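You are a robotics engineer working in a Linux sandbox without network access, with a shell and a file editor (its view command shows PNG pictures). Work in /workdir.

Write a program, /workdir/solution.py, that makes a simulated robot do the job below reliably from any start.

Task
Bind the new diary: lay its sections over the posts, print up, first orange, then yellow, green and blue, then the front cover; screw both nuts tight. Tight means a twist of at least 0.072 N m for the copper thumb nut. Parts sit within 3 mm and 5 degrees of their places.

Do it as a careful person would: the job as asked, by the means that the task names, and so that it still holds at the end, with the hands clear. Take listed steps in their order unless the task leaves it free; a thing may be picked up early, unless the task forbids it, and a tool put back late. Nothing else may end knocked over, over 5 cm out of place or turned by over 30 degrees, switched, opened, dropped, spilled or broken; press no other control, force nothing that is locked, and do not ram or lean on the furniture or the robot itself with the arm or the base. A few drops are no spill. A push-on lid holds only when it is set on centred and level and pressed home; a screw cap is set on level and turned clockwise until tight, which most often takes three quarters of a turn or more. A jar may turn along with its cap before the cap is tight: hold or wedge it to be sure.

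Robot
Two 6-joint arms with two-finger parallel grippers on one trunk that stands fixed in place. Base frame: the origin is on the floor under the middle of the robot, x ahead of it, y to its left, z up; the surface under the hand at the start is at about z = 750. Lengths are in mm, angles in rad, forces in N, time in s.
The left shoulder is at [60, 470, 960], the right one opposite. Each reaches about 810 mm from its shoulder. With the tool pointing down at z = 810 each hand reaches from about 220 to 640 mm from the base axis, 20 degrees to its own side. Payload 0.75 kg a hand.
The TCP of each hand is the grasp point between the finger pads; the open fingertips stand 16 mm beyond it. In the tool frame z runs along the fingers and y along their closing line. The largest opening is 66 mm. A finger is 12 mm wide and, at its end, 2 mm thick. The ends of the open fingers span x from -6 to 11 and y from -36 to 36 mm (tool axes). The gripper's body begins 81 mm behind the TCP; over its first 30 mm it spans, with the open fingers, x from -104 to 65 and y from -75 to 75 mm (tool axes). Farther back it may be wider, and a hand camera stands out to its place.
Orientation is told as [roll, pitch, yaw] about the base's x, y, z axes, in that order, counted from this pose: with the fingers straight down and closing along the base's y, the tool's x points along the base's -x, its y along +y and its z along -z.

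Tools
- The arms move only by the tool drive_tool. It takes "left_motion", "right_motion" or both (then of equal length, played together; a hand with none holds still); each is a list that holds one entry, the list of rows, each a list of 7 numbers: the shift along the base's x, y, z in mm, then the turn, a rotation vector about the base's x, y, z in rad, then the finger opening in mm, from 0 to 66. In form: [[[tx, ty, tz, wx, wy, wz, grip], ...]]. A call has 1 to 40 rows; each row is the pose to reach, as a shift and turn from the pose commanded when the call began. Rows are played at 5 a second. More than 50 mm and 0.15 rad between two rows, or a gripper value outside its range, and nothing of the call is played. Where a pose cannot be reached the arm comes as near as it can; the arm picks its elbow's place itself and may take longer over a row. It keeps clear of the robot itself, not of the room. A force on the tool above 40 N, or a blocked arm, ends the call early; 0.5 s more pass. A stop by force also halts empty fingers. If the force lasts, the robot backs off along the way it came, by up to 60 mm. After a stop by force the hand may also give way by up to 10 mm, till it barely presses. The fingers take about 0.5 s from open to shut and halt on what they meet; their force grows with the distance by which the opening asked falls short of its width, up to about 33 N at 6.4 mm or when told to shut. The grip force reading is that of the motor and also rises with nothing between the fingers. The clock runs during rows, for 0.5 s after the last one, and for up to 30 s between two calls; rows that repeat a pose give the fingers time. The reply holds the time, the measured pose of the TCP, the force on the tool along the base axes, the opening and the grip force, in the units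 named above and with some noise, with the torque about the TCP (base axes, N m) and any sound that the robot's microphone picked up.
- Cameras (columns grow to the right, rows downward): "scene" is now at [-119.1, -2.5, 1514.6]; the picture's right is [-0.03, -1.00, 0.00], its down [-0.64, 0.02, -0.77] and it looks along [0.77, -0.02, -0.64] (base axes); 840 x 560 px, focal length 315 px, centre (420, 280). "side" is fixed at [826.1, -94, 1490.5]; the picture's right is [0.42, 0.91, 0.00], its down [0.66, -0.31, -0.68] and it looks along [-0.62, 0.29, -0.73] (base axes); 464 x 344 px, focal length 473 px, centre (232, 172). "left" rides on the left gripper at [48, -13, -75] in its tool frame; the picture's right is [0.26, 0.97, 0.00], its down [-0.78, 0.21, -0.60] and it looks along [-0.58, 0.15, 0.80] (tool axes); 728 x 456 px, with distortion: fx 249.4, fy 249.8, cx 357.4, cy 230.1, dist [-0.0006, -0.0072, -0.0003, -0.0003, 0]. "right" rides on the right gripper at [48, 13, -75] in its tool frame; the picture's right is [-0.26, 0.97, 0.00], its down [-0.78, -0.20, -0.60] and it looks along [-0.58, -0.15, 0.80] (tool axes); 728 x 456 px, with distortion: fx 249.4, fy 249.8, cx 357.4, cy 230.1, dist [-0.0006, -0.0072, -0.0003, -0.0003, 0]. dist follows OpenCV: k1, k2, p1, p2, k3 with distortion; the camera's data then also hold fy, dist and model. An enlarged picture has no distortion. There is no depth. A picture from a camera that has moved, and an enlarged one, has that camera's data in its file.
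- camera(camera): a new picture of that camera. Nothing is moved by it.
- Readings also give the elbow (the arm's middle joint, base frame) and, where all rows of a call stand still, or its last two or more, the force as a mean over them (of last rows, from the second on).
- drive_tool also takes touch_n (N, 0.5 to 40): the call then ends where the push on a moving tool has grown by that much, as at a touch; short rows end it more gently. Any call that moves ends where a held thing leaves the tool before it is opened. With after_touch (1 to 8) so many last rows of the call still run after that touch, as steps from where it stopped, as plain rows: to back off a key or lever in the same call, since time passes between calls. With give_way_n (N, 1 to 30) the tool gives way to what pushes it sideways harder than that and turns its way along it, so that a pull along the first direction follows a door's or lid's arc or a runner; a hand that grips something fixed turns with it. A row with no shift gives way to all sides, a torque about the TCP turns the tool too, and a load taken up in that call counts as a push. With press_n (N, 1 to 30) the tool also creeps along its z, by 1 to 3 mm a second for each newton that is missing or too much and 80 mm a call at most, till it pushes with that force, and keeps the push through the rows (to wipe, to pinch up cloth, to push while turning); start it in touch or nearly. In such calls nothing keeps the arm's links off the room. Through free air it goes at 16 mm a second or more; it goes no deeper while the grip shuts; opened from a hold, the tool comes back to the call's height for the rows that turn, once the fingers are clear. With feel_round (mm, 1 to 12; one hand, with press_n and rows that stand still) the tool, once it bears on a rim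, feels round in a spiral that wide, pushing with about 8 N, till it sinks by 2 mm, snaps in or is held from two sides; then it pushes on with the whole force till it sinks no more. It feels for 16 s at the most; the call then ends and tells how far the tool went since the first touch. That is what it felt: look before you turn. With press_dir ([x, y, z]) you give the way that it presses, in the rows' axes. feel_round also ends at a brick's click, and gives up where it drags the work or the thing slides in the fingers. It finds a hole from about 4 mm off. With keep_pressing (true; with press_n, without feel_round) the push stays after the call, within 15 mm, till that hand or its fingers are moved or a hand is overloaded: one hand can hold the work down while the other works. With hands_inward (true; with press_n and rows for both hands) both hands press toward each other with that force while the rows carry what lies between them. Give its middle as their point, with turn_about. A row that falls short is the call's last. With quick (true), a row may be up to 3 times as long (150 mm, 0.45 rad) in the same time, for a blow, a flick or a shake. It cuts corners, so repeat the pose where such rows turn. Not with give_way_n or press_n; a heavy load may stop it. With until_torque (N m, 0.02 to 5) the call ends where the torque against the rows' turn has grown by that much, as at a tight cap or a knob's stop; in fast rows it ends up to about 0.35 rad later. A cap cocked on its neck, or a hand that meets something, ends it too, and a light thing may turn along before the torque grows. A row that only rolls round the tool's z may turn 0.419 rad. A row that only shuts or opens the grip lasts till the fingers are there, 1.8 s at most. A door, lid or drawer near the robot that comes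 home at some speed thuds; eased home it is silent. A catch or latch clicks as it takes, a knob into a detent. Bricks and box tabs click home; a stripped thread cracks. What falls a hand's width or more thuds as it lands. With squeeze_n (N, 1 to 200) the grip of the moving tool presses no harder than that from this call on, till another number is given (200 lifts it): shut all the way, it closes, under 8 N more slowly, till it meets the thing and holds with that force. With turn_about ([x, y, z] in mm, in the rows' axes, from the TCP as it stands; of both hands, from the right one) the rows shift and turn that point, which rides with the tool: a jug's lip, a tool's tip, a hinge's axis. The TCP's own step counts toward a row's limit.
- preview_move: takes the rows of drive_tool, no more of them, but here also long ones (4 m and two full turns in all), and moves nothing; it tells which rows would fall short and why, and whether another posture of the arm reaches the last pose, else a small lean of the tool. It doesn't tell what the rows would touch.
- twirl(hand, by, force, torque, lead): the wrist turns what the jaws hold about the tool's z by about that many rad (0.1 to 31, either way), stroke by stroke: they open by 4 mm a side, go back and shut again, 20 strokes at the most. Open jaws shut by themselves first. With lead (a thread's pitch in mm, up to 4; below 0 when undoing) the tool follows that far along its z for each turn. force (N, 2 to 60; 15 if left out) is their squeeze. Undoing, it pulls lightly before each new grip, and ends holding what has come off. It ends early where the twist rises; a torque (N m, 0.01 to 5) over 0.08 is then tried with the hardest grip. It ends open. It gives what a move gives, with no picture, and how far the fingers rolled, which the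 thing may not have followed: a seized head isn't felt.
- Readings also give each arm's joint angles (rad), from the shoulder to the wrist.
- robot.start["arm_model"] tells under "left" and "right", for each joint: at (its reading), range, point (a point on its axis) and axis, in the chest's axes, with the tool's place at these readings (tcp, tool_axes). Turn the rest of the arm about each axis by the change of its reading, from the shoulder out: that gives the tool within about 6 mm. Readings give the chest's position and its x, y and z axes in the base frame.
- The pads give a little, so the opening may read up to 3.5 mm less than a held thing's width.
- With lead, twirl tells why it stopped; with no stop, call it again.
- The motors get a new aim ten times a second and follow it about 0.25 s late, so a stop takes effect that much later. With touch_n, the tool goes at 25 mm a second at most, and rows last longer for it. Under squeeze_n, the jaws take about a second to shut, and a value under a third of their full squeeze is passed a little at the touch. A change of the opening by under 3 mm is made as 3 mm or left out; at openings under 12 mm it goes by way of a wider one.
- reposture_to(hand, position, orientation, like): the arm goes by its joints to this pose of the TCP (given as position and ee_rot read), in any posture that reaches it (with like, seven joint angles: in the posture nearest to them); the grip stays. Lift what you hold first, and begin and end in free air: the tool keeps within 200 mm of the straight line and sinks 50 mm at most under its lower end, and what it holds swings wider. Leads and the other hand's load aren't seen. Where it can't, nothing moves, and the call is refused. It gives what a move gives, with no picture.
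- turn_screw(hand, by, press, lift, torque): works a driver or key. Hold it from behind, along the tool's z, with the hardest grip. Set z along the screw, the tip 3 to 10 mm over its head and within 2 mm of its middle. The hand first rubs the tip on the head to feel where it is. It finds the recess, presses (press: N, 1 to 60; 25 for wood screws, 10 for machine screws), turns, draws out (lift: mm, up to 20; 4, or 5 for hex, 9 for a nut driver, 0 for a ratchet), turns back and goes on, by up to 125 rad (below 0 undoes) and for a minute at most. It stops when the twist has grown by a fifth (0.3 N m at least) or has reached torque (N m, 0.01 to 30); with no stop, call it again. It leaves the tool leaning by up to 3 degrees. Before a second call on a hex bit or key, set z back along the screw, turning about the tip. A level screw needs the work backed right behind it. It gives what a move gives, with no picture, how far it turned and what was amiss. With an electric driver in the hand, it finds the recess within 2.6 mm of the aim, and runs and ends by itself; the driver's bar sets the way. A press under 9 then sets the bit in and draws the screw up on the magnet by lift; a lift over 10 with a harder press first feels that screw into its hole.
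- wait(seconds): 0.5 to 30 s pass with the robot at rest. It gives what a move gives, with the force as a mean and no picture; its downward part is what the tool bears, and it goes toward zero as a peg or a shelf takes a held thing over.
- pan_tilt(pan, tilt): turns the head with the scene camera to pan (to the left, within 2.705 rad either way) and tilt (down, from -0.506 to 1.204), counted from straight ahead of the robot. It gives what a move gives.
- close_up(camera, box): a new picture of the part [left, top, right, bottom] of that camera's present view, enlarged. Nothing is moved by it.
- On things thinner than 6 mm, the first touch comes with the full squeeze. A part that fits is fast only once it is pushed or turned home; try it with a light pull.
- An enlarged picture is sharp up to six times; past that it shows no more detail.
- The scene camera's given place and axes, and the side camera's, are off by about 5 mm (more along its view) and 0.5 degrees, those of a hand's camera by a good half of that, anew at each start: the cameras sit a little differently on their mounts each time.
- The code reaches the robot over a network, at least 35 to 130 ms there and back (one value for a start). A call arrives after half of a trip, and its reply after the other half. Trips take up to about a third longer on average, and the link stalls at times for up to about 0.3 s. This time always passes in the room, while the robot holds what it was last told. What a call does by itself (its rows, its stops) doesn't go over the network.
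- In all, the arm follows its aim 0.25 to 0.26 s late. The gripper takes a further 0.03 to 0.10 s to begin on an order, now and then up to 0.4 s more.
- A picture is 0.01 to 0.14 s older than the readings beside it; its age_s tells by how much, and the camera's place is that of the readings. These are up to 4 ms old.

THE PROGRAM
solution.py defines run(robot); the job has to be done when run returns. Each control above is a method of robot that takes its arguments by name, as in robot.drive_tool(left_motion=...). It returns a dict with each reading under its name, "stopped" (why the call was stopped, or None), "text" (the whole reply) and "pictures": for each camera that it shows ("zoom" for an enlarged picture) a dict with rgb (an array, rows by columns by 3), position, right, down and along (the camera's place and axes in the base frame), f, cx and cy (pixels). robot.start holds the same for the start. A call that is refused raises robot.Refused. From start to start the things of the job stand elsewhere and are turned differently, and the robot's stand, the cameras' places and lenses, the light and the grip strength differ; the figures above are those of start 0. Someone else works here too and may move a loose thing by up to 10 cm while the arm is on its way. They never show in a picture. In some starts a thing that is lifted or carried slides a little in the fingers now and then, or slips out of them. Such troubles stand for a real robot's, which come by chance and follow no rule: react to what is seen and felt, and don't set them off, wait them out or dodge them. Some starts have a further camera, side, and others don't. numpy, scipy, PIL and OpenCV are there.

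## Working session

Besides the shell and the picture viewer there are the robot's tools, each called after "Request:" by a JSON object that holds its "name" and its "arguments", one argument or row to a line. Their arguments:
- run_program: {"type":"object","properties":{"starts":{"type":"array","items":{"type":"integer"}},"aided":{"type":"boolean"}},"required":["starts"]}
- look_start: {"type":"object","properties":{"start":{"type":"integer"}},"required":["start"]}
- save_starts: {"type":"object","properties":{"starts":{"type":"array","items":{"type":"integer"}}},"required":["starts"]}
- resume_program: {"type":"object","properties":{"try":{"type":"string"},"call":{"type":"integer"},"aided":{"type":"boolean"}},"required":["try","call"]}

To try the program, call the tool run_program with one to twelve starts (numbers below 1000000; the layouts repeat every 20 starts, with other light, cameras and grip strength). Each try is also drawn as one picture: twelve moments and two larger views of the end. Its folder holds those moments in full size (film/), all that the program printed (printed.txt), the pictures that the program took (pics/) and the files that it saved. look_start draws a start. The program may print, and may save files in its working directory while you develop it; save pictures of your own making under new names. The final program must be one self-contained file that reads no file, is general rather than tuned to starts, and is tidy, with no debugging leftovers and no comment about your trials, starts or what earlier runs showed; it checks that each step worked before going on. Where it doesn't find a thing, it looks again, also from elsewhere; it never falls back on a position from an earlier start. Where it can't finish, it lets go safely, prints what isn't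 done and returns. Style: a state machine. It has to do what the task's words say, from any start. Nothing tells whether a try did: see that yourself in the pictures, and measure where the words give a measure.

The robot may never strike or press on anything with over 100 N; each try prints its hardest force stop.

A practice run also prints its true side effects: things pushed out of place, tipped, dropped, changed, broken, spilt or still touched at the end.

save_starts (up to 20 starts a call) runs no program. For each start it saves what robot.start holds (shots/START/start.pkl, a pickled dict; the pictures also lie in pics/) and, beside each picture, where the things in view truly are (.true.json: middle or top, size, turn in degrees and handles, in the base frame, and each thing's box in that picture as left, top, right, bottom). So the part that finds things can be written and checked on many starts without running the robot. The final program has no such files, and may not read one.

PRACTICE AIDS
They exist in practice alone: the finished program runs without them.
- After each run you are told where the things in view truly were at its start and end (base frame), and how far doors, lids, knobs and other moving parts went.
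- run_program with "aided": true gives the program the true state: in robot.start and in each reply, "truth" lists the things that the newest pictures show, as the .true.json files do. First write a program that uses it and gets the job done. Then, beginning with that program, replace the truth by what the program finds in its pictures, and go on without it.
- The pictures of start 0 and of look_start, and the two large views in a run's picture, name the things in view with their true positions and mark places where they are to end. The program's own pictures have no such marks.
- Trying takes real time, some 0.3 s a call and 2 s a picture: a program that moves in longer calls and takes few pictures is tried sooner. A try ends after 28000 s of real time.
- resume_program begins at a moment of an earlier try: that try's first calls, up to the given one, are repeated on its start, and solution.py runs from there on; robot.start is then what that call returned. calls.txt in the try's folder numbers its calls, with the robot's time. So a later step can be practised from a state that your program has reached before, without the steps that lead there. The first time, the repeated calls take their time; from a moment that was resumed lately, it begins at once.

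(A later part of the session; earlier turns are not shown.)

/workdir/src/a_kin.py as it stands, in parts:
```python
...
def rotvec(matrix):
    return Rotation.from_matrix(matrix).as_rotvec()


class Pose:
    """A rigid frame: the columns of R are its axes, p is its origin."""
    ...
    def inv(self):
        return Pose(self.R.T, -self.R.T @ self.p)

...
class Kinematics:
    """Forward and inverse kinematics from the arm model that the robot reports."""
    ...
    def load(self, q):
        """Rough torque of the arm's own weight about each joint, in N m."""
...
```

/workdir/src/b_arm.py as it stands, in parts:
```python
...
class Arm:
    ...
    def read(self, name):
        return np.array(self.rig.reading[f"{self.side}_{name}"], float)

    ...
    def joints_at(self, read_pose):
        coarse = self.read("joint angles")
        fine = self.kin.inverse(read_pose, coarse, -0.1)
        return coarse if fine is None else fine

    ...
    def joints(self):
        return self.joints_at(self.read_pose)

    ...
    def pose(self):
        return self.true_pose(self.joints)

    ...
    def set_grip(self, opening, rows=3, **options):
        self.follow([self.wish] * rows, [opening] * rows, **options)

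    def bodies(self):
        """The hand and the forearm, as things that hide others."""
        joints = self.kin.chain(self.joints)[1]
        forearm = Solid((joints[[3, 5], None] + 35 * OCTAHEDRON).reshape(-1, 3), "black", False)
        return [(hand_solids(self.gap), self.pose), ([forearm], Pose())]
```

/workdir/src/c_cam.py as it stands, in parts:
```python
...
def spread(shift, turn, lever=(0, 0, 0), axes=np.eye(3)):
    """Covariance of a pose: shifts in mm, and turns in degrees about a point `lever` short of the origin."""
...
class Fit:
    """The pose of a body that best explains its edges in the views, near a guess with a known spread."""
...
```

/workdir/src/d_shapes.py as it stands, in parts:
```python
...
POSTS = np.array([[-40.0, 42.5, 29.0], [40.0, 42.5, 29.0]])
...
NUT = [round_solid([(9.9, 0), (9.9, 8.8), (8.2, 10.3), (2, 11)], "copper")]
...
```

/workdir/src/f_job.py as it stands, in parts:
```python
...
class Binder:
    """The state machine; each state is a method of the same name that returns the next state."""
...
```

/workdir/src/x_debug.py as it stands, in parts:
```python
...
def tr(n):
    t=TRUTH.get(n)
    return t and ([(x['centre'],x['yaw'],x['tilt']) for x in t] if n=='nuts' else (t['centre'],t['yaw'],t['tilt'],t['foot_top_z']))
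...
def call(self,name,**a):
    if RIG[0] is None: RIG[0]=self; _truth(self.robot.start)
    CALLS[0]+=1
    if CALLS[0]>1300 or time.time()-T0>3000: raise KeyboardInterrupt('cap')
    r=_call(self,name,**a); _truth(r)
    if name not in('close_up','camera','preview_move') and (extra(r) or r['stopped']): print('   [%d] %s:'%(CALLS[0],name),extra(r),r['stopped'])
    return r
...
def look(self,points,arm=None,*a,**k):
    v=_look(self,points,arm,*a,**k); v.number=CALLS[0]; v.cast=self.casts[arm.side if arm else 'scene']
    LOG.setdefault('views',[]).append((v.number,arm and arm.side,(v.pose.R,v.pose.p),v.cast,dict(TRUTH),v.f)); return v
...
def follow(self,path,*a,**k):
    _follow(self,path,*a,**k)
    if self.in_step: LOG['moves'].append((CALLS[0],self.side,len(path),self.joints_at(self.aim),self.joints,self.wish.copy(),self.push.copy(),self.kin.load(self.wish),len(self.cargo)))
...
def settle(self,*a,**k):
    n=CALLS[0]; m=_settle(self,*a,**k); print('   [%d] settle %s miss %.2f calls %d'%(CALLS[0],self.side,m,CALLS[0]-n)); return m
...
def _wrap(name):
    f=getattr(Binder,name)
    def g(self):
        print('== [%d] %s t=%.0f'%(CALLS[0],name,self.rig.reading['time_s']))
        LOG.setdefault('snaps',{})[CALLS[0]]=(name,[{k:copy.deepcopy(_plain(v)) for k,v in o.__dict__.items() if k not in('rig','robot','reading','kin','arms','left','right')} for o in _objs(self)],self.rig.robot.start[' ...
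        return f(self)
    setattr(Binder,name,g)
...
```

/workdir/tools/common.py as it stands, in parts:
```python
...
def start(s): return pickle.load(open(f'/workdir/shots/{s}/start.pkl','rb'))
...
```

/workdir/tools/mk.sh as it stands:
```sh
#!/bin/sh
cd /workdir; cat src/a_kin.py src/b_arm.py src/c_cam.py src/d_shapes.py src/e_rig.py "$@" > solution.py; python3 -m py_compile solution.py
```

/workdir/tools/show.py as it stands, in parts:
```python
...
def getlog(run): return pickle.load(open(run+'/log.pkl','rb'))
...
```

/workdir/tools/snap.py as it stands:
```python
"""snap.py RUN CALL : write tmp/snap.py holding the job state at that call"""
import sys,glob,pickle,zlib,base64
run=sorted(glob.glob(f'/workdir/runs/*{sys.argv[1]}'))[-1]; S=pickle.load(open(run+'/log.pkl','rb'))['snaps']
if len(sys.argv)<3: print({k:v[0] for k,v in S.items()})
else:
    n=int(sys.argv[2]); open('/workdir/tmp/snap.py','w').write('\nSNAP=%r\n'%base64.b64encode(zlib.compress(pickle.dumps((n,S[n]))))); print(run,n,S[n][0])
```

View /workdir/tmp/m.png

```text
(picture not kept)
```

```bash
cd /workdir && cat > tmp/n4.py <<'EOF'

def experiment(job):
    rig,L,R=job.rig,job.left,job.right
    p=job.cradle(POSTS[0]); n=np.array([0.0,0,16.7])
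    def show(tag,pic=True,who=L):
        if pic: rig.look(p+Z*0,who,25)
        print(CALLS[0],'t%.0f'%rig.reading['time_s'],tag,(R.pose(n)-p).round(1),'F',R.read('wrist_force'),'T',R.read('torque'),'gap',R.gap,'j7 %.4f lag %.4f'%(R.joints[6],R.joints_at(R.aim)[6]-R.joints[6]),*(([x for x in tr('nuts') if x[0][2]>800],tr('back') and tr('back')[:3]) if pic else ()))
    def roll(to,step=0.3,still=0,**o):
        k=int(abs(to-R.wish[6])/step)+1
        path=[np.r_[R.wish[:6],v] for v in np.linspace(R.wish[6],to,k+1)[1:]]
        try: R.follow(path+path[-1:]*still,**o)
        except Trouble as t: print(t); return False
        return True
    def see():
        f=Fit([rig.look(p,R,20)],NUT,Pose(None,p-Z*5.5),spread([3,3,0.5],0),R.bodies(),3); print('   nut',f.pose.p-p,'in tool',R.pose.inv()(f.pose.p)); return f.pose.p
    print(p)
    R.set_grip(32); see()
    for j in (1.4,0,-1.4,-2.9): roll(j,0.4); c=see()
    R.settle(np.r_[c[:2],p[2]-5.5],n,0.7); see()
    R.set_grip(0,squeeze_n=200); show('shut')
    job.dummy()
    for i in range(16):
        if not roll(R.wish[6]+0.15,0.05,5): break
        show('step')
def _d(self): pass
Binder.dummy=_d; _wrap('dummy')
EOF
python3 tools/snap.py 022_start2 420 && tools/mk.sh src/f_job.py src/x_debug.py tmp/snap.py tmp/n4.py
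```

```text
/workdir/runs/022_start2 420 dummy
```

Request:
{"name": "resume_program", "arguments": {
  "try": "022_start2",
  "call": 420,
  "aided": true
}}

```text
start 2: the program ran to its end; ended at 809 s after 48 calls; force stops 0; side effects: bind front is still touched; bind nut0 is still touched; picture: runs/023_start2/film.png
truly, at the start (base frame, mm): orange diary section middle [391.0, 43.0, 810.0], turned -88.0 degrees; yellow diary section middle [388.0, 157.0, 810.0], turned -88.0 degrees; green diary section middle [392.0, 5.0, 810.0], turned -88.0 degrees; blue diary section middle [389.0, 119.0, 810.0], turned -88.0 degrees; front cover middle [390.0, 81.0, 812.0], turned 92.0 degrees; copper thumb nut middle [371.0, -92.0, 755.0], turned 29.0 degrees; copper thumb nut middle [328.0, -67.0, 755.0], turned -160.0 degrees; back cover middle [405.0, -197.0, 816.0], turned -90.0 degrees; binding cradle middle [405.0, -196.0, 776.0], turned -90.0 degrees; letter sorter middle [390.0, 81.0, 770.0], turned -88.0 degrees; red travel brush middle [377.0, 348.0, 811.0], turned -90.0 degrees; blue travel brush middle [433.0, 348.0, 811.0], turned -90.0 degrees; brush holder middle [405.0, 348.0, 753.0], turned -90.0 degrees; january card middle [574.0, -255.0, 750.0], turned -98.0 degrees; swatch card middle [582.0, -125.0, 750.0], turned -79.0 degrees; ink pad lid middle [584.0, 100.0, 765.0], turned to -0.0 degrees (shut 0.0, open 175.0)
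truly, at the end (base frame, mm): orange diary section middle [405.0, -192.0, 805.0], turned -91.0 degrees; yellow diary section middle [406.0, -192.0, 810.0], turned -91.0 degrees; green diary section middle [406.0, -192.0, 815.0], turned -91.0 degrees; blue diary section middle [405.0, -192.0, 820.0], turned -91.0 degrees; front cover middle [405.0, -194.0, 824.0], turned -92.0 degrees; copper thumb nut middle [366.0, -150.0, 831.0], turned -149.0 degrees; copper thumb nut middle [328.0, -67.0, 755.0], turned -160.0 degrees; back cover middle [405.0, -194.0, 816.0], turned -92.0 degrees; binding cradle middle [405.0, -193.0, 776.0], turned -92.0 degrees; letter sorter middle [390.0, 82.0, 770.0], turned -89.0 degrees; swatch card middle [582.0, -125.0, 750.0], turned -79.0 degrees; january card middle [574.0, -255.0, 750.0], turned -98.0 degrees; rubber stamp middle [610.0, -10.0, 781.0], turned -59.0 degrees; ink pad lid middle [584.0, 100.0, 765.0], turned to -0.0 degrees (shut 0.0, open 175.0); ink pad middle [585.0, 100.0, 756.0], turned -90.0 degrees; paint tin lid middle [729.0, -110.0, 766.0], turned to -0.0 degrees (shut 0.0, open 115.0)
truly, parts that move: ink pad lid turns from 0 (shut) to 175 (open) degrees: -0 at the start, -0 to -0 on the way, -0 at the end; paint tin lid turns from 0 (shut) to 115 (open) degrees: -0 at the start, -0 to -0 on the way, -0 at the end
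```

```bash
cd /workdir && cut -c1-260 runs/023_start2/printed.txt | grep -v '^ *$'; python3 tools/show.py 023_start2 0 1 2 3 4 5
```

```text
[ 360.43 -150.77  831.78]
   fit0 see [422] q0.49 n23 d [-0.4  3.6 -0.1] [-0. -0.  0.]
   nut [-0.42  3.56 -5.59] in tool [ 0.08 -1.03 21.9 ]
   fit1 see [424] q0.47 n22 d [-0.3  3.3 -0. ] [-0.  0.  0.]
   nut [-0.28  3.34 -5.52] in tool [ 0.32 -1.93 22.16]
   fit2 see [426] q0.49 n22 d [-0.3  3.7  0. ] [-0. -0. -0.]
   nut [-0.29  3.72 -5.45] in tool [ 1.52 -1.61 22.33]
   fit3 see [428] q0.61 n27 d [-0.3  3.6  0.1] [-0. -0.  0.]
   nut [-0.28  3.56 -5.37] in tool [ 1.58 -0.13 22.52]
   fit4 see [430] q0.39 n17 d [-0.4  3.5 -0. ] [-0.  0.  0.]
   nut [-0.4   3.51 -5.52] in tool [ 0.31 -0.05 22.83]
   [433] settle right miss 0.67 calls 3
   fit5 see [434] q0.42 n19 d [-0.4  3.6 -0. ] [-0.  0. -0.]
   nut [-0.43  3.58 -5.52] in tool [ 0.04 -0.02 16.05]
436 t771 shut [ 0.3  3.1 -6.3] F [-1.8 -1.6  5.1] T [-0.23  0.15 -0.04] gap 18.6 j7 -2.8979 lag -0.0019 [([365.0, -150.0, 831.0], -14.0, 0)] ([404.0, -194.0, 816.0], -92.0, 0)
== [436] dummy t=771
438 t773 step [ 0.3  3.  -6.4] F [0.9 0.4 5.6] T [-0.24  0.19  0.12] gap 18.6 j7 -2.7479 lag 0.0052 [([365.0, -150.0, 831.0], -22.0, 0)] ([404.0, -194.0, 816.0], -92.0, 0)
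440 t776 step [ 0.2  2.9 -6.4] F [-5.2 -6.9  1.7] T [ 0.01 -0.17  0.18] gap 18.6 j7 -2.6018 lag 0.0091 [([366.0, -150.0, 831.0], -31.0, 0)] ([404.0, -194.0, 816.0], -92.0, 0)
442 t778 step [ 0.   2.8 -6.3] F [-3.5 -5.4  3.4] T [-0.02 -0.18  0.15] gap 18.6 j7 -2.4552 lag 0.0125 [([366.0, -150.0, 831.0], -39.0, 0)] ([404.0, -194.0, 816.0], -92.0, 0)
444 t780 step [ 0.1  2.7 -6.2] F [-1.3 -2.9  4.3] T [-0.08  0.22  0.1 ] gap 18.6 j7 -2.2978 lag 0.0051 [([366.0, -150.0, 831.0], -48.0, 0)] ([404.0, -194.0, 816.0], -92.0, 0)
446 t783 step [-0.   2.6 -6.2] F [-0.6 -1.9  3.5] T [0.   0.17 0.14] gap 18.6 j7 -2.1470 lag 0.0042 [([366.0, -150.0, 831.0], -57.0, 0)] ([405.0, -194.0, 816.0], -92.0, 0)
448 t785 step [-0.1  2.6 -6.3] F [-0.2 -1.4  5.5] T [-0.06  0.24  0.12] gap 18.6 j7 -1.9923 lag -0.0005 [([366.0, -150.0, 831.0], -65.0, 0)] ([405.0, -194.0, 816.0], -92.0, 0)
450 t787 step [-0.2  2.6 -6.3] F [-0.5 -1.3  4.6] T [-0.28 -0.01  0.2 ] gap 18.6 j7 -1.8573 lag 0.0146 [([366.0, -150.0, 831.0], -73.0, 0)] ([405.0, -194.0, 816.0], -92.0, 0)
452 t790 step [-0.1  2.6 -6.3] F [-1.  -2.2  4.2] T [0.01 0.18 0.09] gap 18.6 j7 -1.6994 lag 0.0067 [([366.0, -150.0, 831.0], -82.0, 0)] ([405.0, -194.0, 816.0], -92.0, 0)
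454 t792 step [-0.1  2.6 -6.3] F [-3.5 -4.   3.3] T [0.08 0.09 0.12] gap 18.6 j7 -1.5441 lag 0.0013 [([366.0, -150.0, 831.0], -91.0, 0)] ([405.0, -194.0, 816.0], -92.0, 0)
456 t794 step [-0.1  2.7 -6.4] F [-1.8 -2.1  5.1] T [0.07 0.06 0.21] gap 18.6 j7 -1.4012 lag 0.0085 [([366.0, -150.0, 831.0], -99.0, 0)] ([405.0, -194.0, 816.0], -92.0, 0)
458 t797 step [-0.2  2.8 -6.4] F [ 0.7 -0.5  6.6] T [-0.3   0.1   0.18] gap 18.6 j7 -1.2509 lag 0.0082 [([366.0, -150.0, 831.0], -108.0, 0)] ([405.0, -194.0, 816.0], -92.0, 0)
460 t799 step [-0.4  3.  -6.5] F [-0.5  0.3  6.2] T [-0.29  0.16  0.21] gap 18.6 j7 -1.0996 lag 0.0068 [([366.0, -150.0, 831.0], -116.0, 0)] ([405.0, -194.0, 816.0], -92.0, 0)
462 t802 step [-0.5  3.1 -6.7] F [ 0.2 -1.1  6. ] T [-0.27  0.14  0.19] gap 18.6 j7 -0.9542 lag 0.0114 [([366.0, -150.0, 831.0], -124.0, 0)] ([405.0, -194.0, 816.0], -92.0, 0)
464 t804 step [-0.6  3.2 -6.7] F [ 1.2 -1.   6.3] T [-0.25  0.14  0.18] gap 18.6 j7 -0.8008 lag 0.0080 [([366.0, -150.0, 831.0], -133.0, 0)] ([405.0, -194.0, 816.0], -92.0, 0)
466 t807 step [-0.7  3.5 -6.7] F [-0.3 -0.8  6.8] T [-0.26  0.1   0.19] gap 18.6 j7 -0.6568 lag 0.0140 [([366.0, -150.0, 831.0], -141.0, 0)] ([405.0, -194.0, 816.0], -92.0, 0)
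468 t809 step [-0.6  3.7 -6.4] F [-1.3 -2.3  5.6] T [-0.24  0.11  0.23] gap 18.6 j7 -0.5045 lag 0.0117 [([366.0, -150.0, 831.0], -149.0, 0)] ([405.0, -194.0, 816.0], -92.0, 0)
```

View /workdir/tmp/m.png

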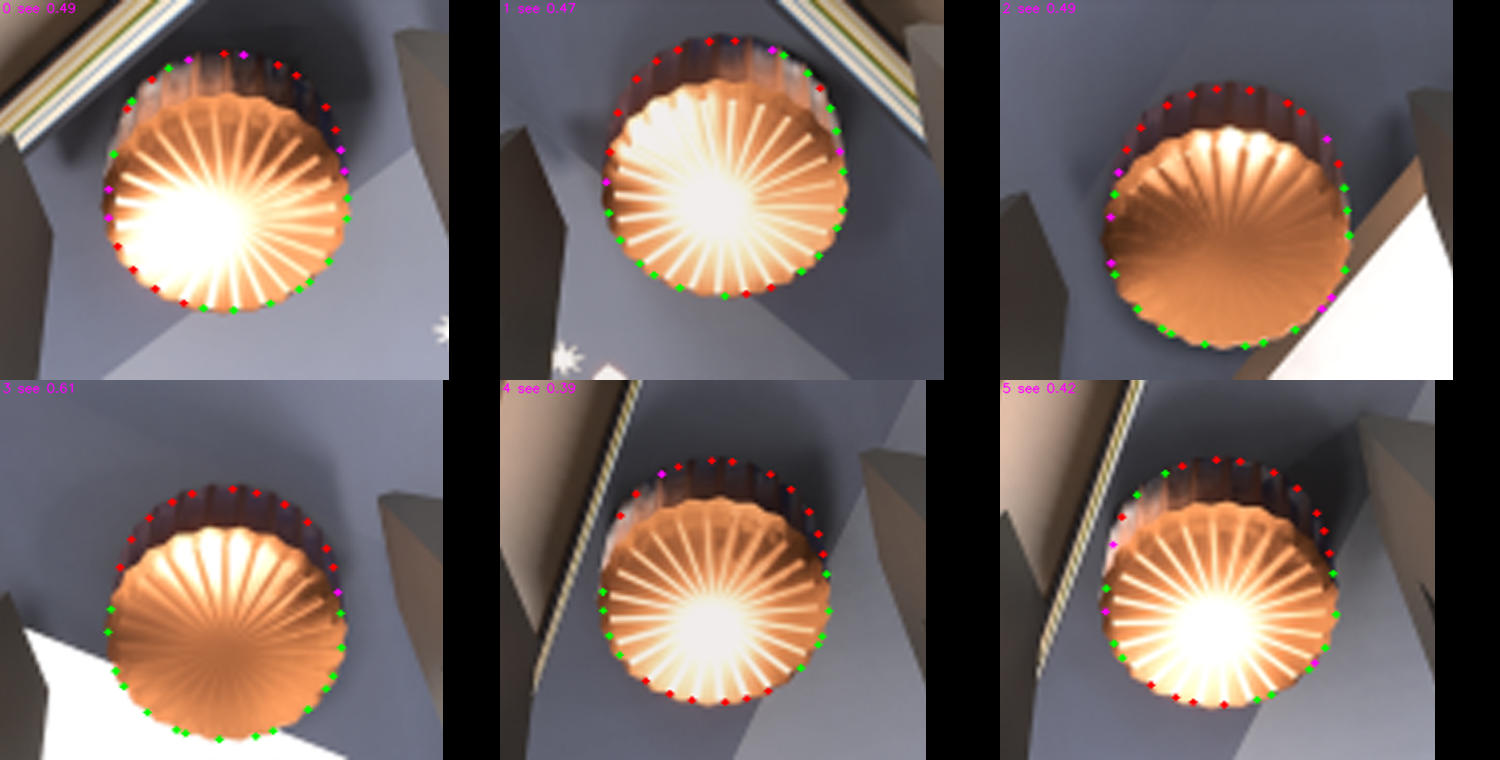

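```bash
cd /workdir && python3 - <<'EOF'
s=open('tmp/n4.py').read()
a=s.index("    print(p)"); b=s.index("def _d")
s=s[:a]+'''    R.set_grip(32); roll(-2.9,0.4); c=see()
    R.settle(np.r_[c[:2],p[2]-4.2],n,0.6); see()
    R.set_grip(0,squeeze_n=200); show('shut')
    job.dummy()
    for i in range(22):
        if not roll(R.wish[6]+0.26,0.06,0): break
        T=[R.read('torque')[2]]
        for k in range(5): r=rig.call('wait',seconds=0.5); T.append(R.read('torque')[2])
        show('step %s'%np.array(T))
    print(r['text'])
'''+s[b:]
open('tmp/n5.py','w').write(s)
EOF
tools/mk.sh src/f_job.py src/x_debug.py tmp/snap.py tmp/n5.py
```

```text
(no output)
```

Request:
{"name": "resume_program", "arguments": {
  "try": "022_start2",
  "call": 420,
  "aided": true
}}

```text
start 2: the program ran to its end; ended at 835 s after 73 calls; force stops 0; side effects: bind nut0 is still touched; picture: runs/024_start2/film.png
truly, at the start (base frame, mm): orange diary section middle [391.0, 43.0, 810.0], turned -88.0 degrees; yellow diary section middle [388.0, 157.0, 810.0], turned -88.0 degrees; green diary section middle [392.0, 5.0, 810.0], turned -88.0 degrees; blue diary section middle [389.0, 119.0, 810.0], turned -88.0 degrees; front cover middle [390.0, 81.0, 812.0], turned 92.0 degrees; copper thumb nut middle [371.0, -92.0, 755.0], turned 29.0 degrees; copper thumb nut middle [328.0, -67.0, 755.0], turned -160.0 degrees; back cover middle [405.0, -197.0, 816.0], turned -90.0 degrees; binding cradle middle [405.0, -196.0, 776.0], turned -90.0 degrees; letter sorter middle [390.0, 81.0, 770.0], turned -88.0 degrees; red travel brush middle [377.0, 348.0, 811.0], turned -90.0 degrees; blue travel brush middle [433.0, 348.0, 811.0], turned -90.0 degrees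; brush holder middle [405.0, 348.0, 753.0], turned -90.0 degrees; january card middle [574.0, -255.0, 750.0], turned -98.0 degrees; swatch card middle [582.0, -125.0, 750.0], turned -79.0 degrees; ink pad lid middle [584.0, 100.0, 765.0], turned to -0.0 degrees (shut 0.0, open 175.0)
truly, at the end (base frame, mm): orange diary section middle [405.0, -183.0, 805.0], turned -96.0 degrees; yellow diary section middle [405.0, -183.0, 810.0], turned -96.0 degrees; green diary section middle [405.0, -183.0, 815.0], turned -96.0 degrees; blue diary section middle [405.0, -183.0, 820.0], turned -96.0 degrees; front cover middle [404.0, -185.0, 824.0], turned -96.0 degrees; copper thumb nut middle [370.0, -138.0, 831.0], turned -102.0 degrees; copper thumb nut middle [328.0, -67.0, 755.0], turned -160.0 degrees; back cover middle [405.0, -185.0, 816.0], turned -96.0 degrees; binding cradle middle [404.0, -184.0, 776.0], turned -96.0 degrees; letter sorter middle [390.0, 82.0, 770.0], turned -89.0 degrees; swatch card middle [582.0, -125.0, 750.0], turned -79.0 degrees; january card middle [574.0, -255.0, 750.0], turned -98.0 degrees; rubber stamp middle [610.0, -10.0, 781.0], turned -59.0 degrees; ink pad lid middle [584.0, 100.0, 765.0], turned to -0.0 degrees (shut 0.0, open 175.0); ink pad middle [585.0, 100.0, 756.0], turned -90.0 degrees; paint tin lid middle [729.0, -110.0, 766.0], turned to -0.0 degrees (shut 0.0, open 115.0)
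truly, parts that move: ink pad lid turns from 0 (shut) to 175 (open) degrees: -0 at the start, -0 to -0 on the way, -0 at the end; paint tin lid turns from 0 (shut) to 115 (open) degrees: -0 at the start, -0 to -0 on the way, -0 at the end
```

```bash
cd /workdir && cut -c1-290 runs/024_start2/printed.txt | grep -v '^ *$'
```

```text
   fit0 see [423] q0.41 n17 d [-0.5  3.9 -0. ] [ 0.  0. -0.]
   nut [-0.47  3.9  -5.5 ] in tool [ 0.25 -0.91 22.33]
   [426] settle right miss 0.43 calls 3
   fit1 see [427] q0.37 n17 d [-0.4  3.4 -0.1] [-0. -0. -0.]
   nut [-0.4   3.36 -5.57] in tool [-0.35  0.58 18.48]
429 t768 shut [ 0.6  3.3 -4. ] F [-5.  -6.6  0.7] T [0.22 0.04 0.08] gap 18.6 j7 -2.8972 lag -0.0025 [([365.0, -150.0, 831.0], -14.0, 0)] ([404.0, -194.0, 816.0], -92.0, 0)
== [429] dummy t=768
436 t775 step [0.12 0.15 0.13 0.14 0.17 0.09] [ 0.5  3.1 -4. ] F [-3.4 -4.8  2.1] T [-0.02 -0.17  0.09] gap 18.6 j7 -2.6364 lag 0.0037 [([365.0, -150.0, 831.0], -29.0, 0)] ([404.0, -194.0, 816.0], -92.0, 0)
443 t782 step [0.16 0.21 0.18 0.14 0.15 0.14] [ 0.4  2.9 -4. ] F [ 0.2 -1.8  5.4] T [-0.37  0.15  0.14] gap 18.6 j7 -2.3796 lag 0.0069 [([365.0, -150.0, 831.0], -43.0, 0)] ([404.0, -194.0, 816.0], -92.0, 0)
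450 t789 step [0.2  0.11 0.11 0.12 0.13 0.11] [ 0.1  2.9 -4. ] F [-1.9 -1.8  3.3] T [-0.05  0.1   0.11] gap 18.6 j7 -2.1110 lag -0.0017 [([366.0, -150.0, 831.0], -58.0, 0)] ([404.0, -193.0, 816.0], -92.0, 0)
457 t797 step [0.24 0.2  0.13 0.13 0.16 0.16] [ 0.6  2.9 -4.1] F [ 1.6 -0.2  5.5] T [-0.31  0.24  0.16] gap 18.6 j7 -1.8585 lag 0.0058 [([366.0, -150.0, 831.0], -71.0, 0)] ([405.0, -193.0, 816.0], -92.0, 0)
464 t804 step [0.4  0.31 0.32 0.27 0.29 0.29] [ 0.2  3.  -4. ] F [-3.2 -5.   3.4] T [-0.1  -0.1   0.29] gap 18.6 j7 -1.6075 lag 0.0148 [([366.0, -150.0, 831.0], -82.0, 0)] ([405.0, -193.0, 816.0], -92.0, 0)
471 t811 step [0.39 0.37 0.33 0.29 0.29 0.29] [ 0.7  2.6 -4.1] F [-1.5 -3.9  4.2] T [-0.06 -0.15  0.29] gap 18.6 j7 -1.3471 lag 0.0143 [([366.0, -149.0, 831.0], -89.0, 0)] ([405.0, -193.0, 816.0], -92.0, 0)
478 t818 step [0.28 0.27 0.28 0.28 0.27 0.24] [ 1.5  1.3 -4.4] F [-3.4 -5.5  4.7] T [ 0.01 -0.07  0.24] gap 17.9 j7 -1.0807 lag 0.0079 [([367.0, -148.0, 831.0], -90.0, 0)] ([405.0, -192.0, 816.0], -92.0, 0)
485 t826 step [0.32 0.24 0.23 0.2  0.17 0.21] [ 2.   1.8 -4.7] F [-3.1 -5.3  3.1] T [-0.01 -0.05  0.21] gap 14.0 j7 -0.8199 lag 0.0072 [([368.0, -143.0, 831.0], -92.0, 0)] ([404.0, -189.0, 816.0], -95.0, 0)
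492 t833 step [0.18 0.18 0.12 0.13 0.17 0.15] [ 0.3  3.8 -4.7] F [-2.3 -2.1  4.1] T [-0.1  -0.04  0.15] gap 12.7 j7 -0.5592 lag 0.0064 [([369.0, -140.0, 831.0], -102.0, 0)] ([404.0, -187.0, 816.0], -96.0, 0)
   [493] drive_tool: ['stopped in row 5 (right hand): the held thing left the tool; the commanded pose is now the measured one'] stopped in row 5 (right hand): the held thing left the tool; the commanded pose is now the measured one
the right arm was stopped: stopped in row 5 (right hand): the held thing left the tool; the commanded pose is now the measured one
time_s: 832.8
left_position: [350.7, -42.9, 919.2]
left_ee_rot: [0.279, -0.848, -1.726]
left_wrist_force: [0.0, -0.1, -0.3]
left_mean force: [0.06, -0.1, 0.21]
left_torque: [0.02, 0.01, 0.0]
left_finger_gap: 66.0
left_gripper_force: 0.0
left_joint angles: [0.951, 0.466, 0.0, 1.648, 1.042, 0.365, -1.522]
left_elbow: [169.0, 317.0, 1200.8]
right_position: [366.1, -149.6, 843.4]
right_ee_rot: [-0.002, -0.023, 1.356]
right_wrist_force: [-2.3, -2.1, 4.1]
right_mean force: [-2.04, -3.64, 3.85]
right_torque: [-0.1, -0.04, 0.15]
right_finger_gap: 12.7
right_gripper_force: 33.0
right_joint angles: [0.805, 0.456, 0.0, 1.677, 0.01, 0.99, -0.56]
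right_elbow: [189.0, -336.0, 1202.8]
chest position: [0.0, -0.2, 960.1]
chest axes: [[1.0, 0.0, 0.0001], [0.0, 1.0, 0.0001], [-0.0001, -0.0001, 1.0]]
head pan, tilt: [0.002, 0.92]
```

```bash
cd /workdir && python3 - <<'EOF'
s=open('tmp/n4.py').read()
a=s.index("    print(p)"); b=s.index("def _d")
s=s[:a]+'''    for T in (0.05,0.08,0.08,0.11,0.11,0.14,0.14,0.17,0.2):
        j=R.joints[6]
        roll(R.wish[6]+1.6,0.06,0,until_torque=T); show('stop T=%.2f rolled %.2f'%(T,R.joints[6]-j))
        R.set_grip(32); show('open')
        roll(-2.9,0.4); c=see(); R.settle(np.r_[c[:2],p[2]-4.2],n,0.6)
        R.set_grip(0); show('shut',False)
'''+s[b:]
open('tmp/n6.py','w').write(s)
EOF
python3 tools/snap.py 024_start2 429; tools/mk.sh src/f_job.py src/x_debug.py tmp/snap.py tmp/n6.py
```

```text
/workdir/runs/024_start2 429 dummy
```

Request:
{"name": "resume_program", "arguments": {
  "try": "024_start2",
  "call": 429,
  "aided": true
}}

```text
start 2: the program ran to its end; ended at 867 s after 101 calls; force stops 0; side effects: bind nut0 is still touched; picture: runs/025_start2/film.png
truly, at the start (base frame, mm): orange diary section middle [391.0, 43.0, 810.0], turned -88.0 degrees; yellow diary section middle [388.0, 157.0, 810.0], turned -88.0 degrees; green diary section middle [392.0, 5.0, 810.0], turned -88.0 degrees; blue diary section middle [389.0, 119.0, 810.0], turned -88.0 degrees; front cover middle [390.0, 81.0, 812.0], turned 92.0 degrees; copper thumb nut middle [371.0, -92.0, 755.0], turned 29.0 degrees; copper thumb nut middle [328.0, -67.0, 755.0], turned -160.0 degrees; back cover middle [405.0, -197.0, 816.0], turned -90.0 degrees; binding cradle middle [405.0, -196.0, 776.0], turned -90.0 degrees; letter sorter middle [390.0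, 81.0, 770.0], turned -88.0 degrees; red travel brush middle [377.0, 348.0, 811.0], turned -90.0 degrees; blue travel brush middle [433.0, 348.0, 811.0], turned -90.0 degrees; brush holder middle [405.0, 348.0, 753.0], turned -90.0 degrees; january card middle [574.0, -255.0, 750.0], turned -98.0 degrees; swatch card middle [582.0, -125.0, 750.0], turned -79.0 degrees; ink pad lid middle [584.0, 100.0, 765.0], turned to -0.0 degrees (shut 0.0, open 175.0)
truly, at the end (base frame, mm): orange diary section middle [402.0, -191.0, 805.0], turned -92.0 degrees; yellow diary section middle [402.0, -190.0, 810.0], turned -92.0 degrees; green diary section middle [402.0, -191.0, 815.0], turned -92.0 degrees; blue diary section middle [402.0, -191.0, 820.0], turned -92.0 degrees; front cover middle [401.0, -193.0, 824.0], turned -92.0 degrees; copper thumb nut middle [363.0, -148.0, 831.0], turned -101.0 degrees; copper thumb nut middle [328.0, -67.0, 755.0], turned -160.0 degrees; back cover middle [402.0, -192.0, 816.0], turned -92.0 degrees; binding cradle middle [402.0, -191.0, 776.0], turned -92.0 degrees; letter sorter middle [390.0, 82.0, 770.0], turned -89.0 degrees; swatch card middle [582.0, -125.0, 750.0], turned -79.0 degrees; january card middle [574.0, -255.0, 750.0], turned -98.0 degrees; rubber stamp middle [610.0, -10.0, 781.0], turned -59.0 degrees; ink pad lid middle [584.0, 100.0, 765.0], turned to -0.0 degrees (shut 0.0, open 175.0); ink pad middle [585.0, 100.0, 756.0], turned -90.0 degrees; paint tin lid middle [729.0, -110.0, 766.0], turned to -0.0 degrees (shut 0.0, open 115.0)
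truly, parts that move: ink pad lid turns from 0 (shut) to 175 (open) degrees: -0 at the start, -0 to -0 on the way, -0 at the end; paint tin lid turns from 0 (shut) to 115 (open) degrees: -0 at the start, -0 to -0 on the way, -0 at the end
```

```bash
cd /workdir && cut -c1-250 runs/025_start2/printed.txt | grep -v '^ *$' | grep -v '^the right\|fit'
```

```text
   [430] drive_tool: ['stopped in row 20 (right hand): the torque grew by the amount asked; the commanded pose is now the measured one'] stopped in row 20 (right hand): the torque grew by the amount asked; the commanded pose is now the measured one
431 t776 stop T=0.05 rolled 1.11 [ 0.   2.5 -4. ] F [1.5 2.2 2. ] T [ 0.11  0.03 -0.26] gap 18.6 j7 -1.7923 lag -0.0000 [([366.0, -150.0, 831.0], -74.0, 0)] ([404.0, -194.0, 816.0], -92.0, 0)
433 t777 open [ 0.   2.5 -4. ] F [-0.1  1.4  0.1] T [-0.03  0.05 -0.12] gap 31.5 j7 -1.7944 lag 0.0020 [([366.0, -150.0, 831.0], -74.0, 0)] ([404.0, -194.0, 816.0], -92.0, 0)
   nut [-0.9   3.77 -5.55] in tool [-0.56 -3.24 17.68]
   [437] settle right miss 0.53 calls 2
438 t782 shut [-0.4  3.2 -4.3] F [-3.6 -4.6 -0.2] T [ 0.15 -0.08 -0.05] gap 18.6 j7 -2.9091 lag 0.0056
   [439] drive_tool: ['stopped in row 4 (right hand): the torque grew by the amount asked; the commanded pose is now the measured one'] stopped in row 4 (right hand): the torque grew by the amount asked; the commanded pose is now the measured one
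440 t784 stop T=0.08 rolled 0.17 [-0.4  3.4 -4.3] F [ 3.3  3.6 -0.3] T [-0.13  0.16 -0.19] gap 18.6 j7 -2.7380 lag -0.0000 [([365.0, -150.0, 831.0], -79.0, 0)] ([404.0, -194.0, 816.0], -92.0, 0)
442 t785 open [-0.1  3.6 -4.3] F [2.6 3.  0.3] T [-0.07  0.07 -0.09] gap 31.5 j7 -2.7408 lag 0.0028 [([365.0, -150.0, 831.0], -79.0, 0)] ([404.0, -194.0, 816.0], -92.0, 0)
   nut [-0.54  4.2  -5.55] in tool [-0.02 -0.86 17.9 ]
   [447] settle right miss 0.33 calls 3
448 t790 shut [-0.1  3.6 -4.2] F [-4.7 -6.9  1.7] T [ 0.1  -0.06 -0.12] gap 18.9 j7 -2.9096 lag 0.0061
   [449] drive_tool: ['stopped in row 4 (right hand): the torque grew by the amount asked; the commanded pose is now the measured one'] stopped in row 4 (right hand): the torque grew by the amount asked; the commanded pose is now the measured one
450 t792 stop T=0.08 rolled 0.18 [ 0.8  4.1 -4.3] F [2.2 2.3 1.4] T [-0.03  0.05 -0.3 ] gap 18.6 j7 -2.7340 lag 0.0000 [([365.0, -150.0, 831.0], -78.0, 0)] ([404.0, -193.0, 816.0], -92.0, 0)
452 t794 open [ 0.8  4.1 -4.3] F [3.3 2.6 0.4] T [-0.09  0.07 -0.1 ] gap 31.5 j7 -2.7362 lag 0.0022 [([365.0, -150.0, 831.0], -78.0, 0)] ([404.0, -193.0, 816.0], -92.0, 0)
   nut [-0.86  4.44 -5.54] in tool [-0.76 -1.79 17.92]
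   [456] settle right miss 0.37 calls 2
457 t798 shut [-0.5  4.  -4.2] F [2.9 1.5 0.5] T [ 0.05  0.04 -0.04] gap 18.9 j7 -2.9073 lag 0.0038
   [458] drive_tool: ['stopped in row 4 (right hand): the torque grew by the amount asked; the commanded pose is now the measured one'] stopped in row 4 (right hand): the torque grew by the amount asked; the commanded pose is now the measured one
459 t800 stop T=0.11 rolled 0.16 [-0.5  3.9 -4.2] F [2.2 2.9 0.7] T [-0.17  0.06 -0.26] gap 18.6 j7 -2.7463 lag -0.0000 [([365.0, -149.0, 831.0], -79.0, 0)] ([403.0, -193.0, 816.0], -92.0, 0)
461 t801 open [-0.5  3.9 -4.2] F [0.8 1.3 0.5] T [-0.09  0.06 -0.14] gap 31.5 j7 -2.7566 lag 0.0103 [([365.0, -149.0, 831.0], -78.0, 0)] ([403.0, -193.0, 816.0], -92.0, 0)
   nut [-1.16  4.97 -5.53] in tool [ 0.42 -2.01 18.03]
   [465] settle right miss 0.53 calls 2
466 t806 shut [-0.1  4.2 -4.3] F [-3.8 -4.   3. ] T [-0.05 -0.06 -0.17] gap 18.9 j7 -2.9120 lag 0.0085
   [467] drive_tool: ['stopped in row 3 (right hand): the torque grew by the amount asked; the commanded pose is now the measured one'] stopped in row 3 (right hand): the torque grew by the amount asked; the commanded pose is now the measured one
468 t807 stop T=0.11 rolled 0.14 [ 0.3  4.9 -4.5] F [2.2 3.3 1. ] T [-0.1   0.01 -0.22] gap 18.6 j7 -2.7696 lag -0.0000 [([365.0, -149.0, 831.0], -78.0, 0)] ([403.0, -193.0, 816.0], -92.0, 0)
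470 t809 open [ 0.5  5.  -4.5] F [ 2.5  2.9 -0.6] T [-0.1   0.09 -0.15] gap 31.5 j7 -2.7719 lag 0.0023 [([365.0, -149.0, 831.0], -78.0, 0)] ([403.0, -193.0, 816.0], -92.0, 0)
   nut [-1.34  5.1  -5.53] in tool [-1.06 -1.79 17.62]
   [478] settle right miss 0.35 calls 6
479 t816 shut [-0.9  4.3 -4.4] F [4.9 5.2 0.6] T [-0.11  0.11  0.1 ] gap 18.9 j7 -2.9158 lag 0.0123
   [480] drive_tool: ['stopped in row 8 (right hand): the torque grew by the amount asked; the commanded pose is now the measured one'] stopped in row 8 (right hand): the torque grew by the amount asked; the commanded pose is now the measured one
481 t821 stop T=0.14 rolled 0.43 [-1.4  3.8 -4.4] F [ 1.2  1.6 -0.1] T [-0.04  0.12 -0.18] gap 18.6 j7 -2.4816 lag 0.0000 [([365.0, -149.0, 831.0], -91.0, 0)] ([403.0, -193.0, 816.0], -92.0, 0)
483 t822 open [-1.3  3.8 -4.5] F [ 0.3 -0.5  0.3] T [-0.05  0.06 -0.13] gap 31.5 j7 -2.4838 lag 0.0022 [([365.0, -149.0, 831.0], -91.0, 0)] ([403.0, -193.0, 816.0], -92.0, 0)
   nut [-1.24  5.1  -5.51] in tool [ 0.38 -1.74 17.72]
   [487] settle right miss 0.59 calls 2
488 t827 shut [-0.9  4.4 -4.4] F [-2.7 -4.4  3.4] T [ 0.02  0.03 -0.07] gap 18.9 j7 -2.9020 lag -0.0015
   [489] drive_tool: ['stopped in row 3 (right hand): the torque grew by the amount asked; the commanded pose is now the measured one'] stopped in row 3 (right hand): the torque grew by the amount asked; the commanded pose is now the measured one
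490 t828 stop T=0.14 rolled 0.04 [-0.4  5.  -4.3] F [3.3 4.3 1.9] T [-0.07  0.16 -0.12] gap 19.1 j7 -2.8638 lag -0.0000 [([365.0, -149.0, 831.0], -90.0, 0)] ([403.0, -192.0, 816.0], -92.0, 0)
492 t830 open [-0.5  4.9 -4.8] F [ 4.4  3.9 -0.2] T [-0.05  0.09 -0.13] gap 32.0 j7 -2.8682 lag 0.0045 [([365.0, -149.0, 831.0], -90.0, 0)] ([403.0, -192.0, 816.0], -92.0, 0)
   nut [-1.65  5.69 -5.52] in tool [-0.82 -1.34 17.4 ]
   [499] settle right miss 0.34 calls 5
500 t836 shut [ 0.1  4.7 -3.5] F [-0.6  0.1 -0.1] T [ 0.14 -0.13 -0.07] gap 18.6 j7 -2.9194 lag 0.0159
   [501] drive_tool: ['stopped in row 3 (right hand): the torque grew by the amount asked; the commanded pose is now the measured one'] stopped in row 3 (right hand): the torque grew by the amount asked; the commanded pose is now the measured one
502 t837 stop T=0.17 rolled 0.04 [ 0.2  5.2 -3.5] F [2.6 3.3 0.4] T [-0.1   0.09 -0.1 ] gap 18.6 j7 -2.8815 lag -0.0000 [([364.0, -149.0, 831.0], -91.0, 0)] ([403.0, -193.0, 816.0], -92.0, 0)
504 t839 open [ 0.2  5.2 -3.6] F [ 1.   0.8 -0.4] T [-0.06  0.05 -0.09] gap 31.7 j7 -2.8846 lag 0.0031 [([364.0, -149.0, 831.0], -91.0, 0)] ([403.0, -193.0, 816.0], -92.0, 0)
   nut [-1.7   5.3  -5.53] in tool [-1.41 -1.21 18.59]
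   [513] settle right miss 0.76 calls 7
514 t847 shut [-1.2  4.7 -4.1] F [-1.1 -1.7 -0.8] T [0.06 0.15 0.07] gap 18.6 j7 -2.9123 lag 0.0088
   [515] drive_tool: ['stopped in row 17 (right hand): the torque grew by the amount asked; the commanded pose is now the measured one'] stopped in row 17 (right hand): the torque grew by the amount asked; the commanded pose is now the measured one
516 t855 stop T=0.20 rolled 0.95 [ 4.4  2.8 -2.9] F [2.2 1.  0.3] T [-0.1   0.17  0.  ] gap 15.9 j7 -1.9663 lag -0.0000 [([364.0, -148.0, 832.0], -101.0, 0)] ([402.0, -192.0, 817.0], -92.0, 0)
518 t856 open [ 4.7  2.8 -2.9] F [0.2 0.3 0.8] T [-0.06  0.11  0.01] gap 31.7 j7 -1.9720 lag 0.0057 [([363.0, -148.0, 831.0], -101.0, 0)] ([402.0, -192.0, 816.0], -92.0, 0)
   nut [-2.87  5.77 -5.51] in tool [-5.02 -7.96 19.  ]
   [529] settle right miss 0.74 calls 9
530 t867 shut [-1.5  5.1 -3.8] F [3.5 4.9 0.2] T [ 0.08 -0.01  0.11] gap 18.6 j7 -2.9138 lag 0.0103
```

```bash
cd /workdir && cat > tmp/q1.py <<'EOF'
import sys; sys.path.insert(0,'/workdir/tools')
from show import *
np.set_printoptions(precision=2,suppress=True,linewidth=170)
for r in sorted(glob.glob('/workdir/runs/0[01]*')):
    try: S=getlog(r)['snaps']
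    except Exception as e: continue
    n=max(S); st=S[n][1]
    for a in st[2:]:
        h=a['hand']
        if a['mount'] is None: continue
        print(r[-12:],a['side'],h[2],np.degrees(rotvec(h[1])),'mount',a['mount'][2]-a['given_mount'][2],'off',np.degrees(a['offsets']))
import json
for s in range(20):
    T={}
    for f in glob.glob(f'/workdir/shots/{s}/pics/*.true.json'):
        d=json.load(open(f)); d=d if isinstance(d,list) else d.get('things',d)
        for t in d: T[t['name']+(str(t['centre']) if 'nut' in t['name'] else '')]=t
    c=np.array(T['binding cradle']['centre'])
    print(s,c[:2],T['binding cradle']['yaw'],'; '.join('%s %s'%(k.split()[0] if 'nut' not in k else 'nut',(np.array(t['centre'])-c)[:2].astype(int))+(' %d'%t['yaw'] if 'sorter' in k else '') for k,t in sorted(T.items()) if 'section' not in k and 'cover' not in k and 'cradle' not in k and 'lid' not in k and 'travel' not in k))
st=pickle.load(open('/workdir/shots/0/start.pkl','rb')); k=Kinematics(st['arm_model']['right'],Pose(np.array(st["chest axes"]).T, st["chest position"])); print(k.hand_length,k.low,k.high,k.shoulder)
for k_,t in T.items(): print(k_,t.get('size'),t.get('foot_top_z'))
EOF
python3 tmp/q1.py
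```

```text
s/011_start0 left [-0.48 -0.91  0.16] [-0.58  0.22  0.03] mount [-2.6   2.59  2.95] off [ 0.19  0.63  0.   -0.28 -2.72 -0.41 -0.53]
s/011_start0 right [-0.03  0.14  0.85] [0.28 0.15 0.19] mount [-3.15 -2.58  0.49] off [ 0.12  0.12  0.   -0.23  0.61 -2.31  3.01]
/012_start11 left [-1.2  -0.18  0.14] [-0.15  0.17  0.1 ] mount [-0.44  3.06  0.91] off [ 0.78  0.24  0.    0.33 -0.44 -1.31 -1.62]
/012_start11 right [-0.76  1.    0.84] [ 0.2  -0.08 -0.03] mount [-4.23  0.46  3.96] off [ 1.52  0.23  0.    0.48 -5.36  0.7  -0.45]
s/012_start2 left [-0.9  -0.22 -0.19] [-0.38 -0.02 -0.05] mount [0.05 4.03 1.52] off [ 0.93  0.41  0.    0.51 -3.49  1.59  0.74]
s/012_start2 right [-0.98  0.98  0.69] [ 0.06  0.26 -0.09] mount [ 0.48 -0.31 -2.43] off [ 1.04  0.14  0.   -0.19 -1.17  1.14 -1.48]
s/012_start5 left [-0.36 -0.48 -0.23] [-0.08  0.03 -0.06] mount [ 1.42 -2.82 -2.13] off [-0.78 -0.32  0.    0.07  2.13 -1.04  1.  ]
s/012_start5 right [-0.29 -0.02  0.13] [0.43 0.18 0.06] mount [-1.02  1.95  3.6 ] off [ 0.7   0.01  0.    0.   -1.76 -1.12  1.  ]
s/017_start2 left [-0.9  -0.22 -0.19] [-0.38 -0.02 -0.05] mount [0.05 4.03 1.52] off [ 0.93  0.41  0.    0.51 -3.49  1.59  0.74]
s/017_start2 right [-0.98  0.98  0.69] [ 0.06  0.26 -0.09] mount [ 0.48 -0.31 -2.43] off [ 1.04  0.14  0.   -0.19 -1.17  1.14 -1.48]
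0 [405. -46.] -90.0 nut [-33 111]; nut [ 89 217]; ink [180 296]; january [169 -59]; letter [-15 277] -93; swatch [177  71]
1 [ 455. -246.] -90.0 brush [  0 544]; nut [ 15 136]; nut [ 69 100]; ink [180 296]; letter [  0 256] -90
2 [ 405. -196.] -90.0 brush [  0 544]; nut [-77 129]; nut [-34 104]; january [169 -59]; letter [-15 277] -88; swatch [177  71]
3 [405. -46.] -90.0 brush [  0 544]; nut [ 85 101]; nut [144 163]; january [169 -59]; letter [-32 273] -85; swatch [177  71]
4 [405. -96.] -90.0 nut [ 18 113]; nut [ 69 118]; january [169 -59]; letter [-22 243] -87; rubber [205 186]; swatch [177  71]
5 [455. -46.] -90.0 brush [  0 544]; nut [-107  332]; nut [115 264]; january [169 -59]; letter [  0 256] -90; swatch [177  71]
6 [455. -96.] -90.0 brush [  0 544]; nut [-73 130]; nut [-26  99]; january [169 -59]; letter [-30 271] -97; swatch [177  71]
7 [ 355. -146.] -90.0 nut [-84 137]; nut [-16 124]; ink [180 296]; january [169 -59]; letter [ -4 262] -96; swatch [177  71]
8 [355. -46.] -90.0 nut [ 53 139]; nut [113 113]; ink [180 296]; january [169 -59]; letter [ 27 269] -96; swatch [177  71]
9 [ 405. -146.] -90.0 brush [  0 544]; nut [-118   22]; nut [133 181]; ink [180 296]; letter [  2 255] -93
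10 [ 355. -146.] -90.0 nut [-79 117]; nut [106 128]; january [169 -59]; letter [-33 273] -88; rubber [205 186]; swatch [177  71]
11 [ 305. -146.] -90.0 nut [-55 104]; nut [ 16 112]; ink [180 296]; january [169 -59]; letter [  9 251] -92; rubber [205 186]; swatch [177  71]
12 [355. -96.] -90.0 nut [-107  131]; nut [ 22 107]; ink [180 296]; january [169 -59]; letter [ 25 268] -98; swatch [177  71]
13 [ 355. -196.] -90.0 nut [-92 277]; nut [ -3 105]; january [169 -59]; letter [ 28 248] -89; rubber [205 186]; swatch [177  71]
14 [355. -46.] -90.0 brush [  0 544]; nut [-102  202]; nut [-44 102]; january [169 -59]; letter [ 24 250] -95; rubber [205 186]; swatch [177  71]
15 [405. -96.] -90.0 brush [  0 544]; nut [-93 205]; nut [-86 124]; ink [180 296]; january [169 -59]; letter [ 12 266] -92
16 [ 455. -146.] -90.0 brush [  0 544]; nut [-91 277]; nut [ 46 100]; january [169 -59]; letter [ 15 258] -84; swatch [177  71]
17 [ 405. -196.] -90.0 brush [  0 544]; nut [ 90 103]; nut [142 208]; ink [180 296]; letter [-11 262] -110
18 [ 355. -146.] -90.0 brush [  0 544]; nut [-22 114]; nut [ 72 115]; ink [180 296]; letter [ 24 262] -82; rubber [205 186]
19 [ 355. -146.] -90.0 brush [  0 544]; nut [-72 329]; nut [ 41 324]; ink [180 296]; letter [-12 200] -85; rubber [205 186]
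199.76213354887852 [-3.05 -1.82  0.    0.03 -3.05 -1.83 -3.05] [3.05 1.22 0.   3.11 3.05 2.2  3.05] [  60.  -470.1  960.1]
orange diary section [105.0, 148.0, 5.0] [758.0, 863.0]
yellow diary section [105.0, 148.0, 5.0] [758.0, 863.0]
green diary section [105.0, 148.0, 5.0] [758.0, 863.0]
blue diary section [105.0, 148.0, 5.0] [758.0, 863.0]
front cover [109.0, 152.0, 3.0] [758.0, 867.0]
copper thumb nut[283.0, 183.0, 755.0] [20.0, 20.0, 11.0] [750.0, 761.0]
copper thumb nut[396.0, 178.0, 755.0] [20.0, 20.0, 11.0] [750.0, 761.0]
back cover [109.0, 152.0, 32.0] [800.0, 832.0]
letter sorter [180.0, 120.0, 40.0] [750.0, 790.0]
ink pad lid None None
red travel brush [10.0, 10.0, 130.0] [746.0, 876.0]
blue travel brush [10.0, 10.0, 130.0] [746.0, 876.0]
ink pad [96.0, 66.0, 13.0] [750.0, 763.0]
binding cradle [132.0, 177.0, 53.0] [750.0, 803.0]
brush holder [50.0, 110.0, 26.0] [740.0, 766.0]
rubber stamp [52.0, 28.0, 63.0] [750.0, 813.0]
```

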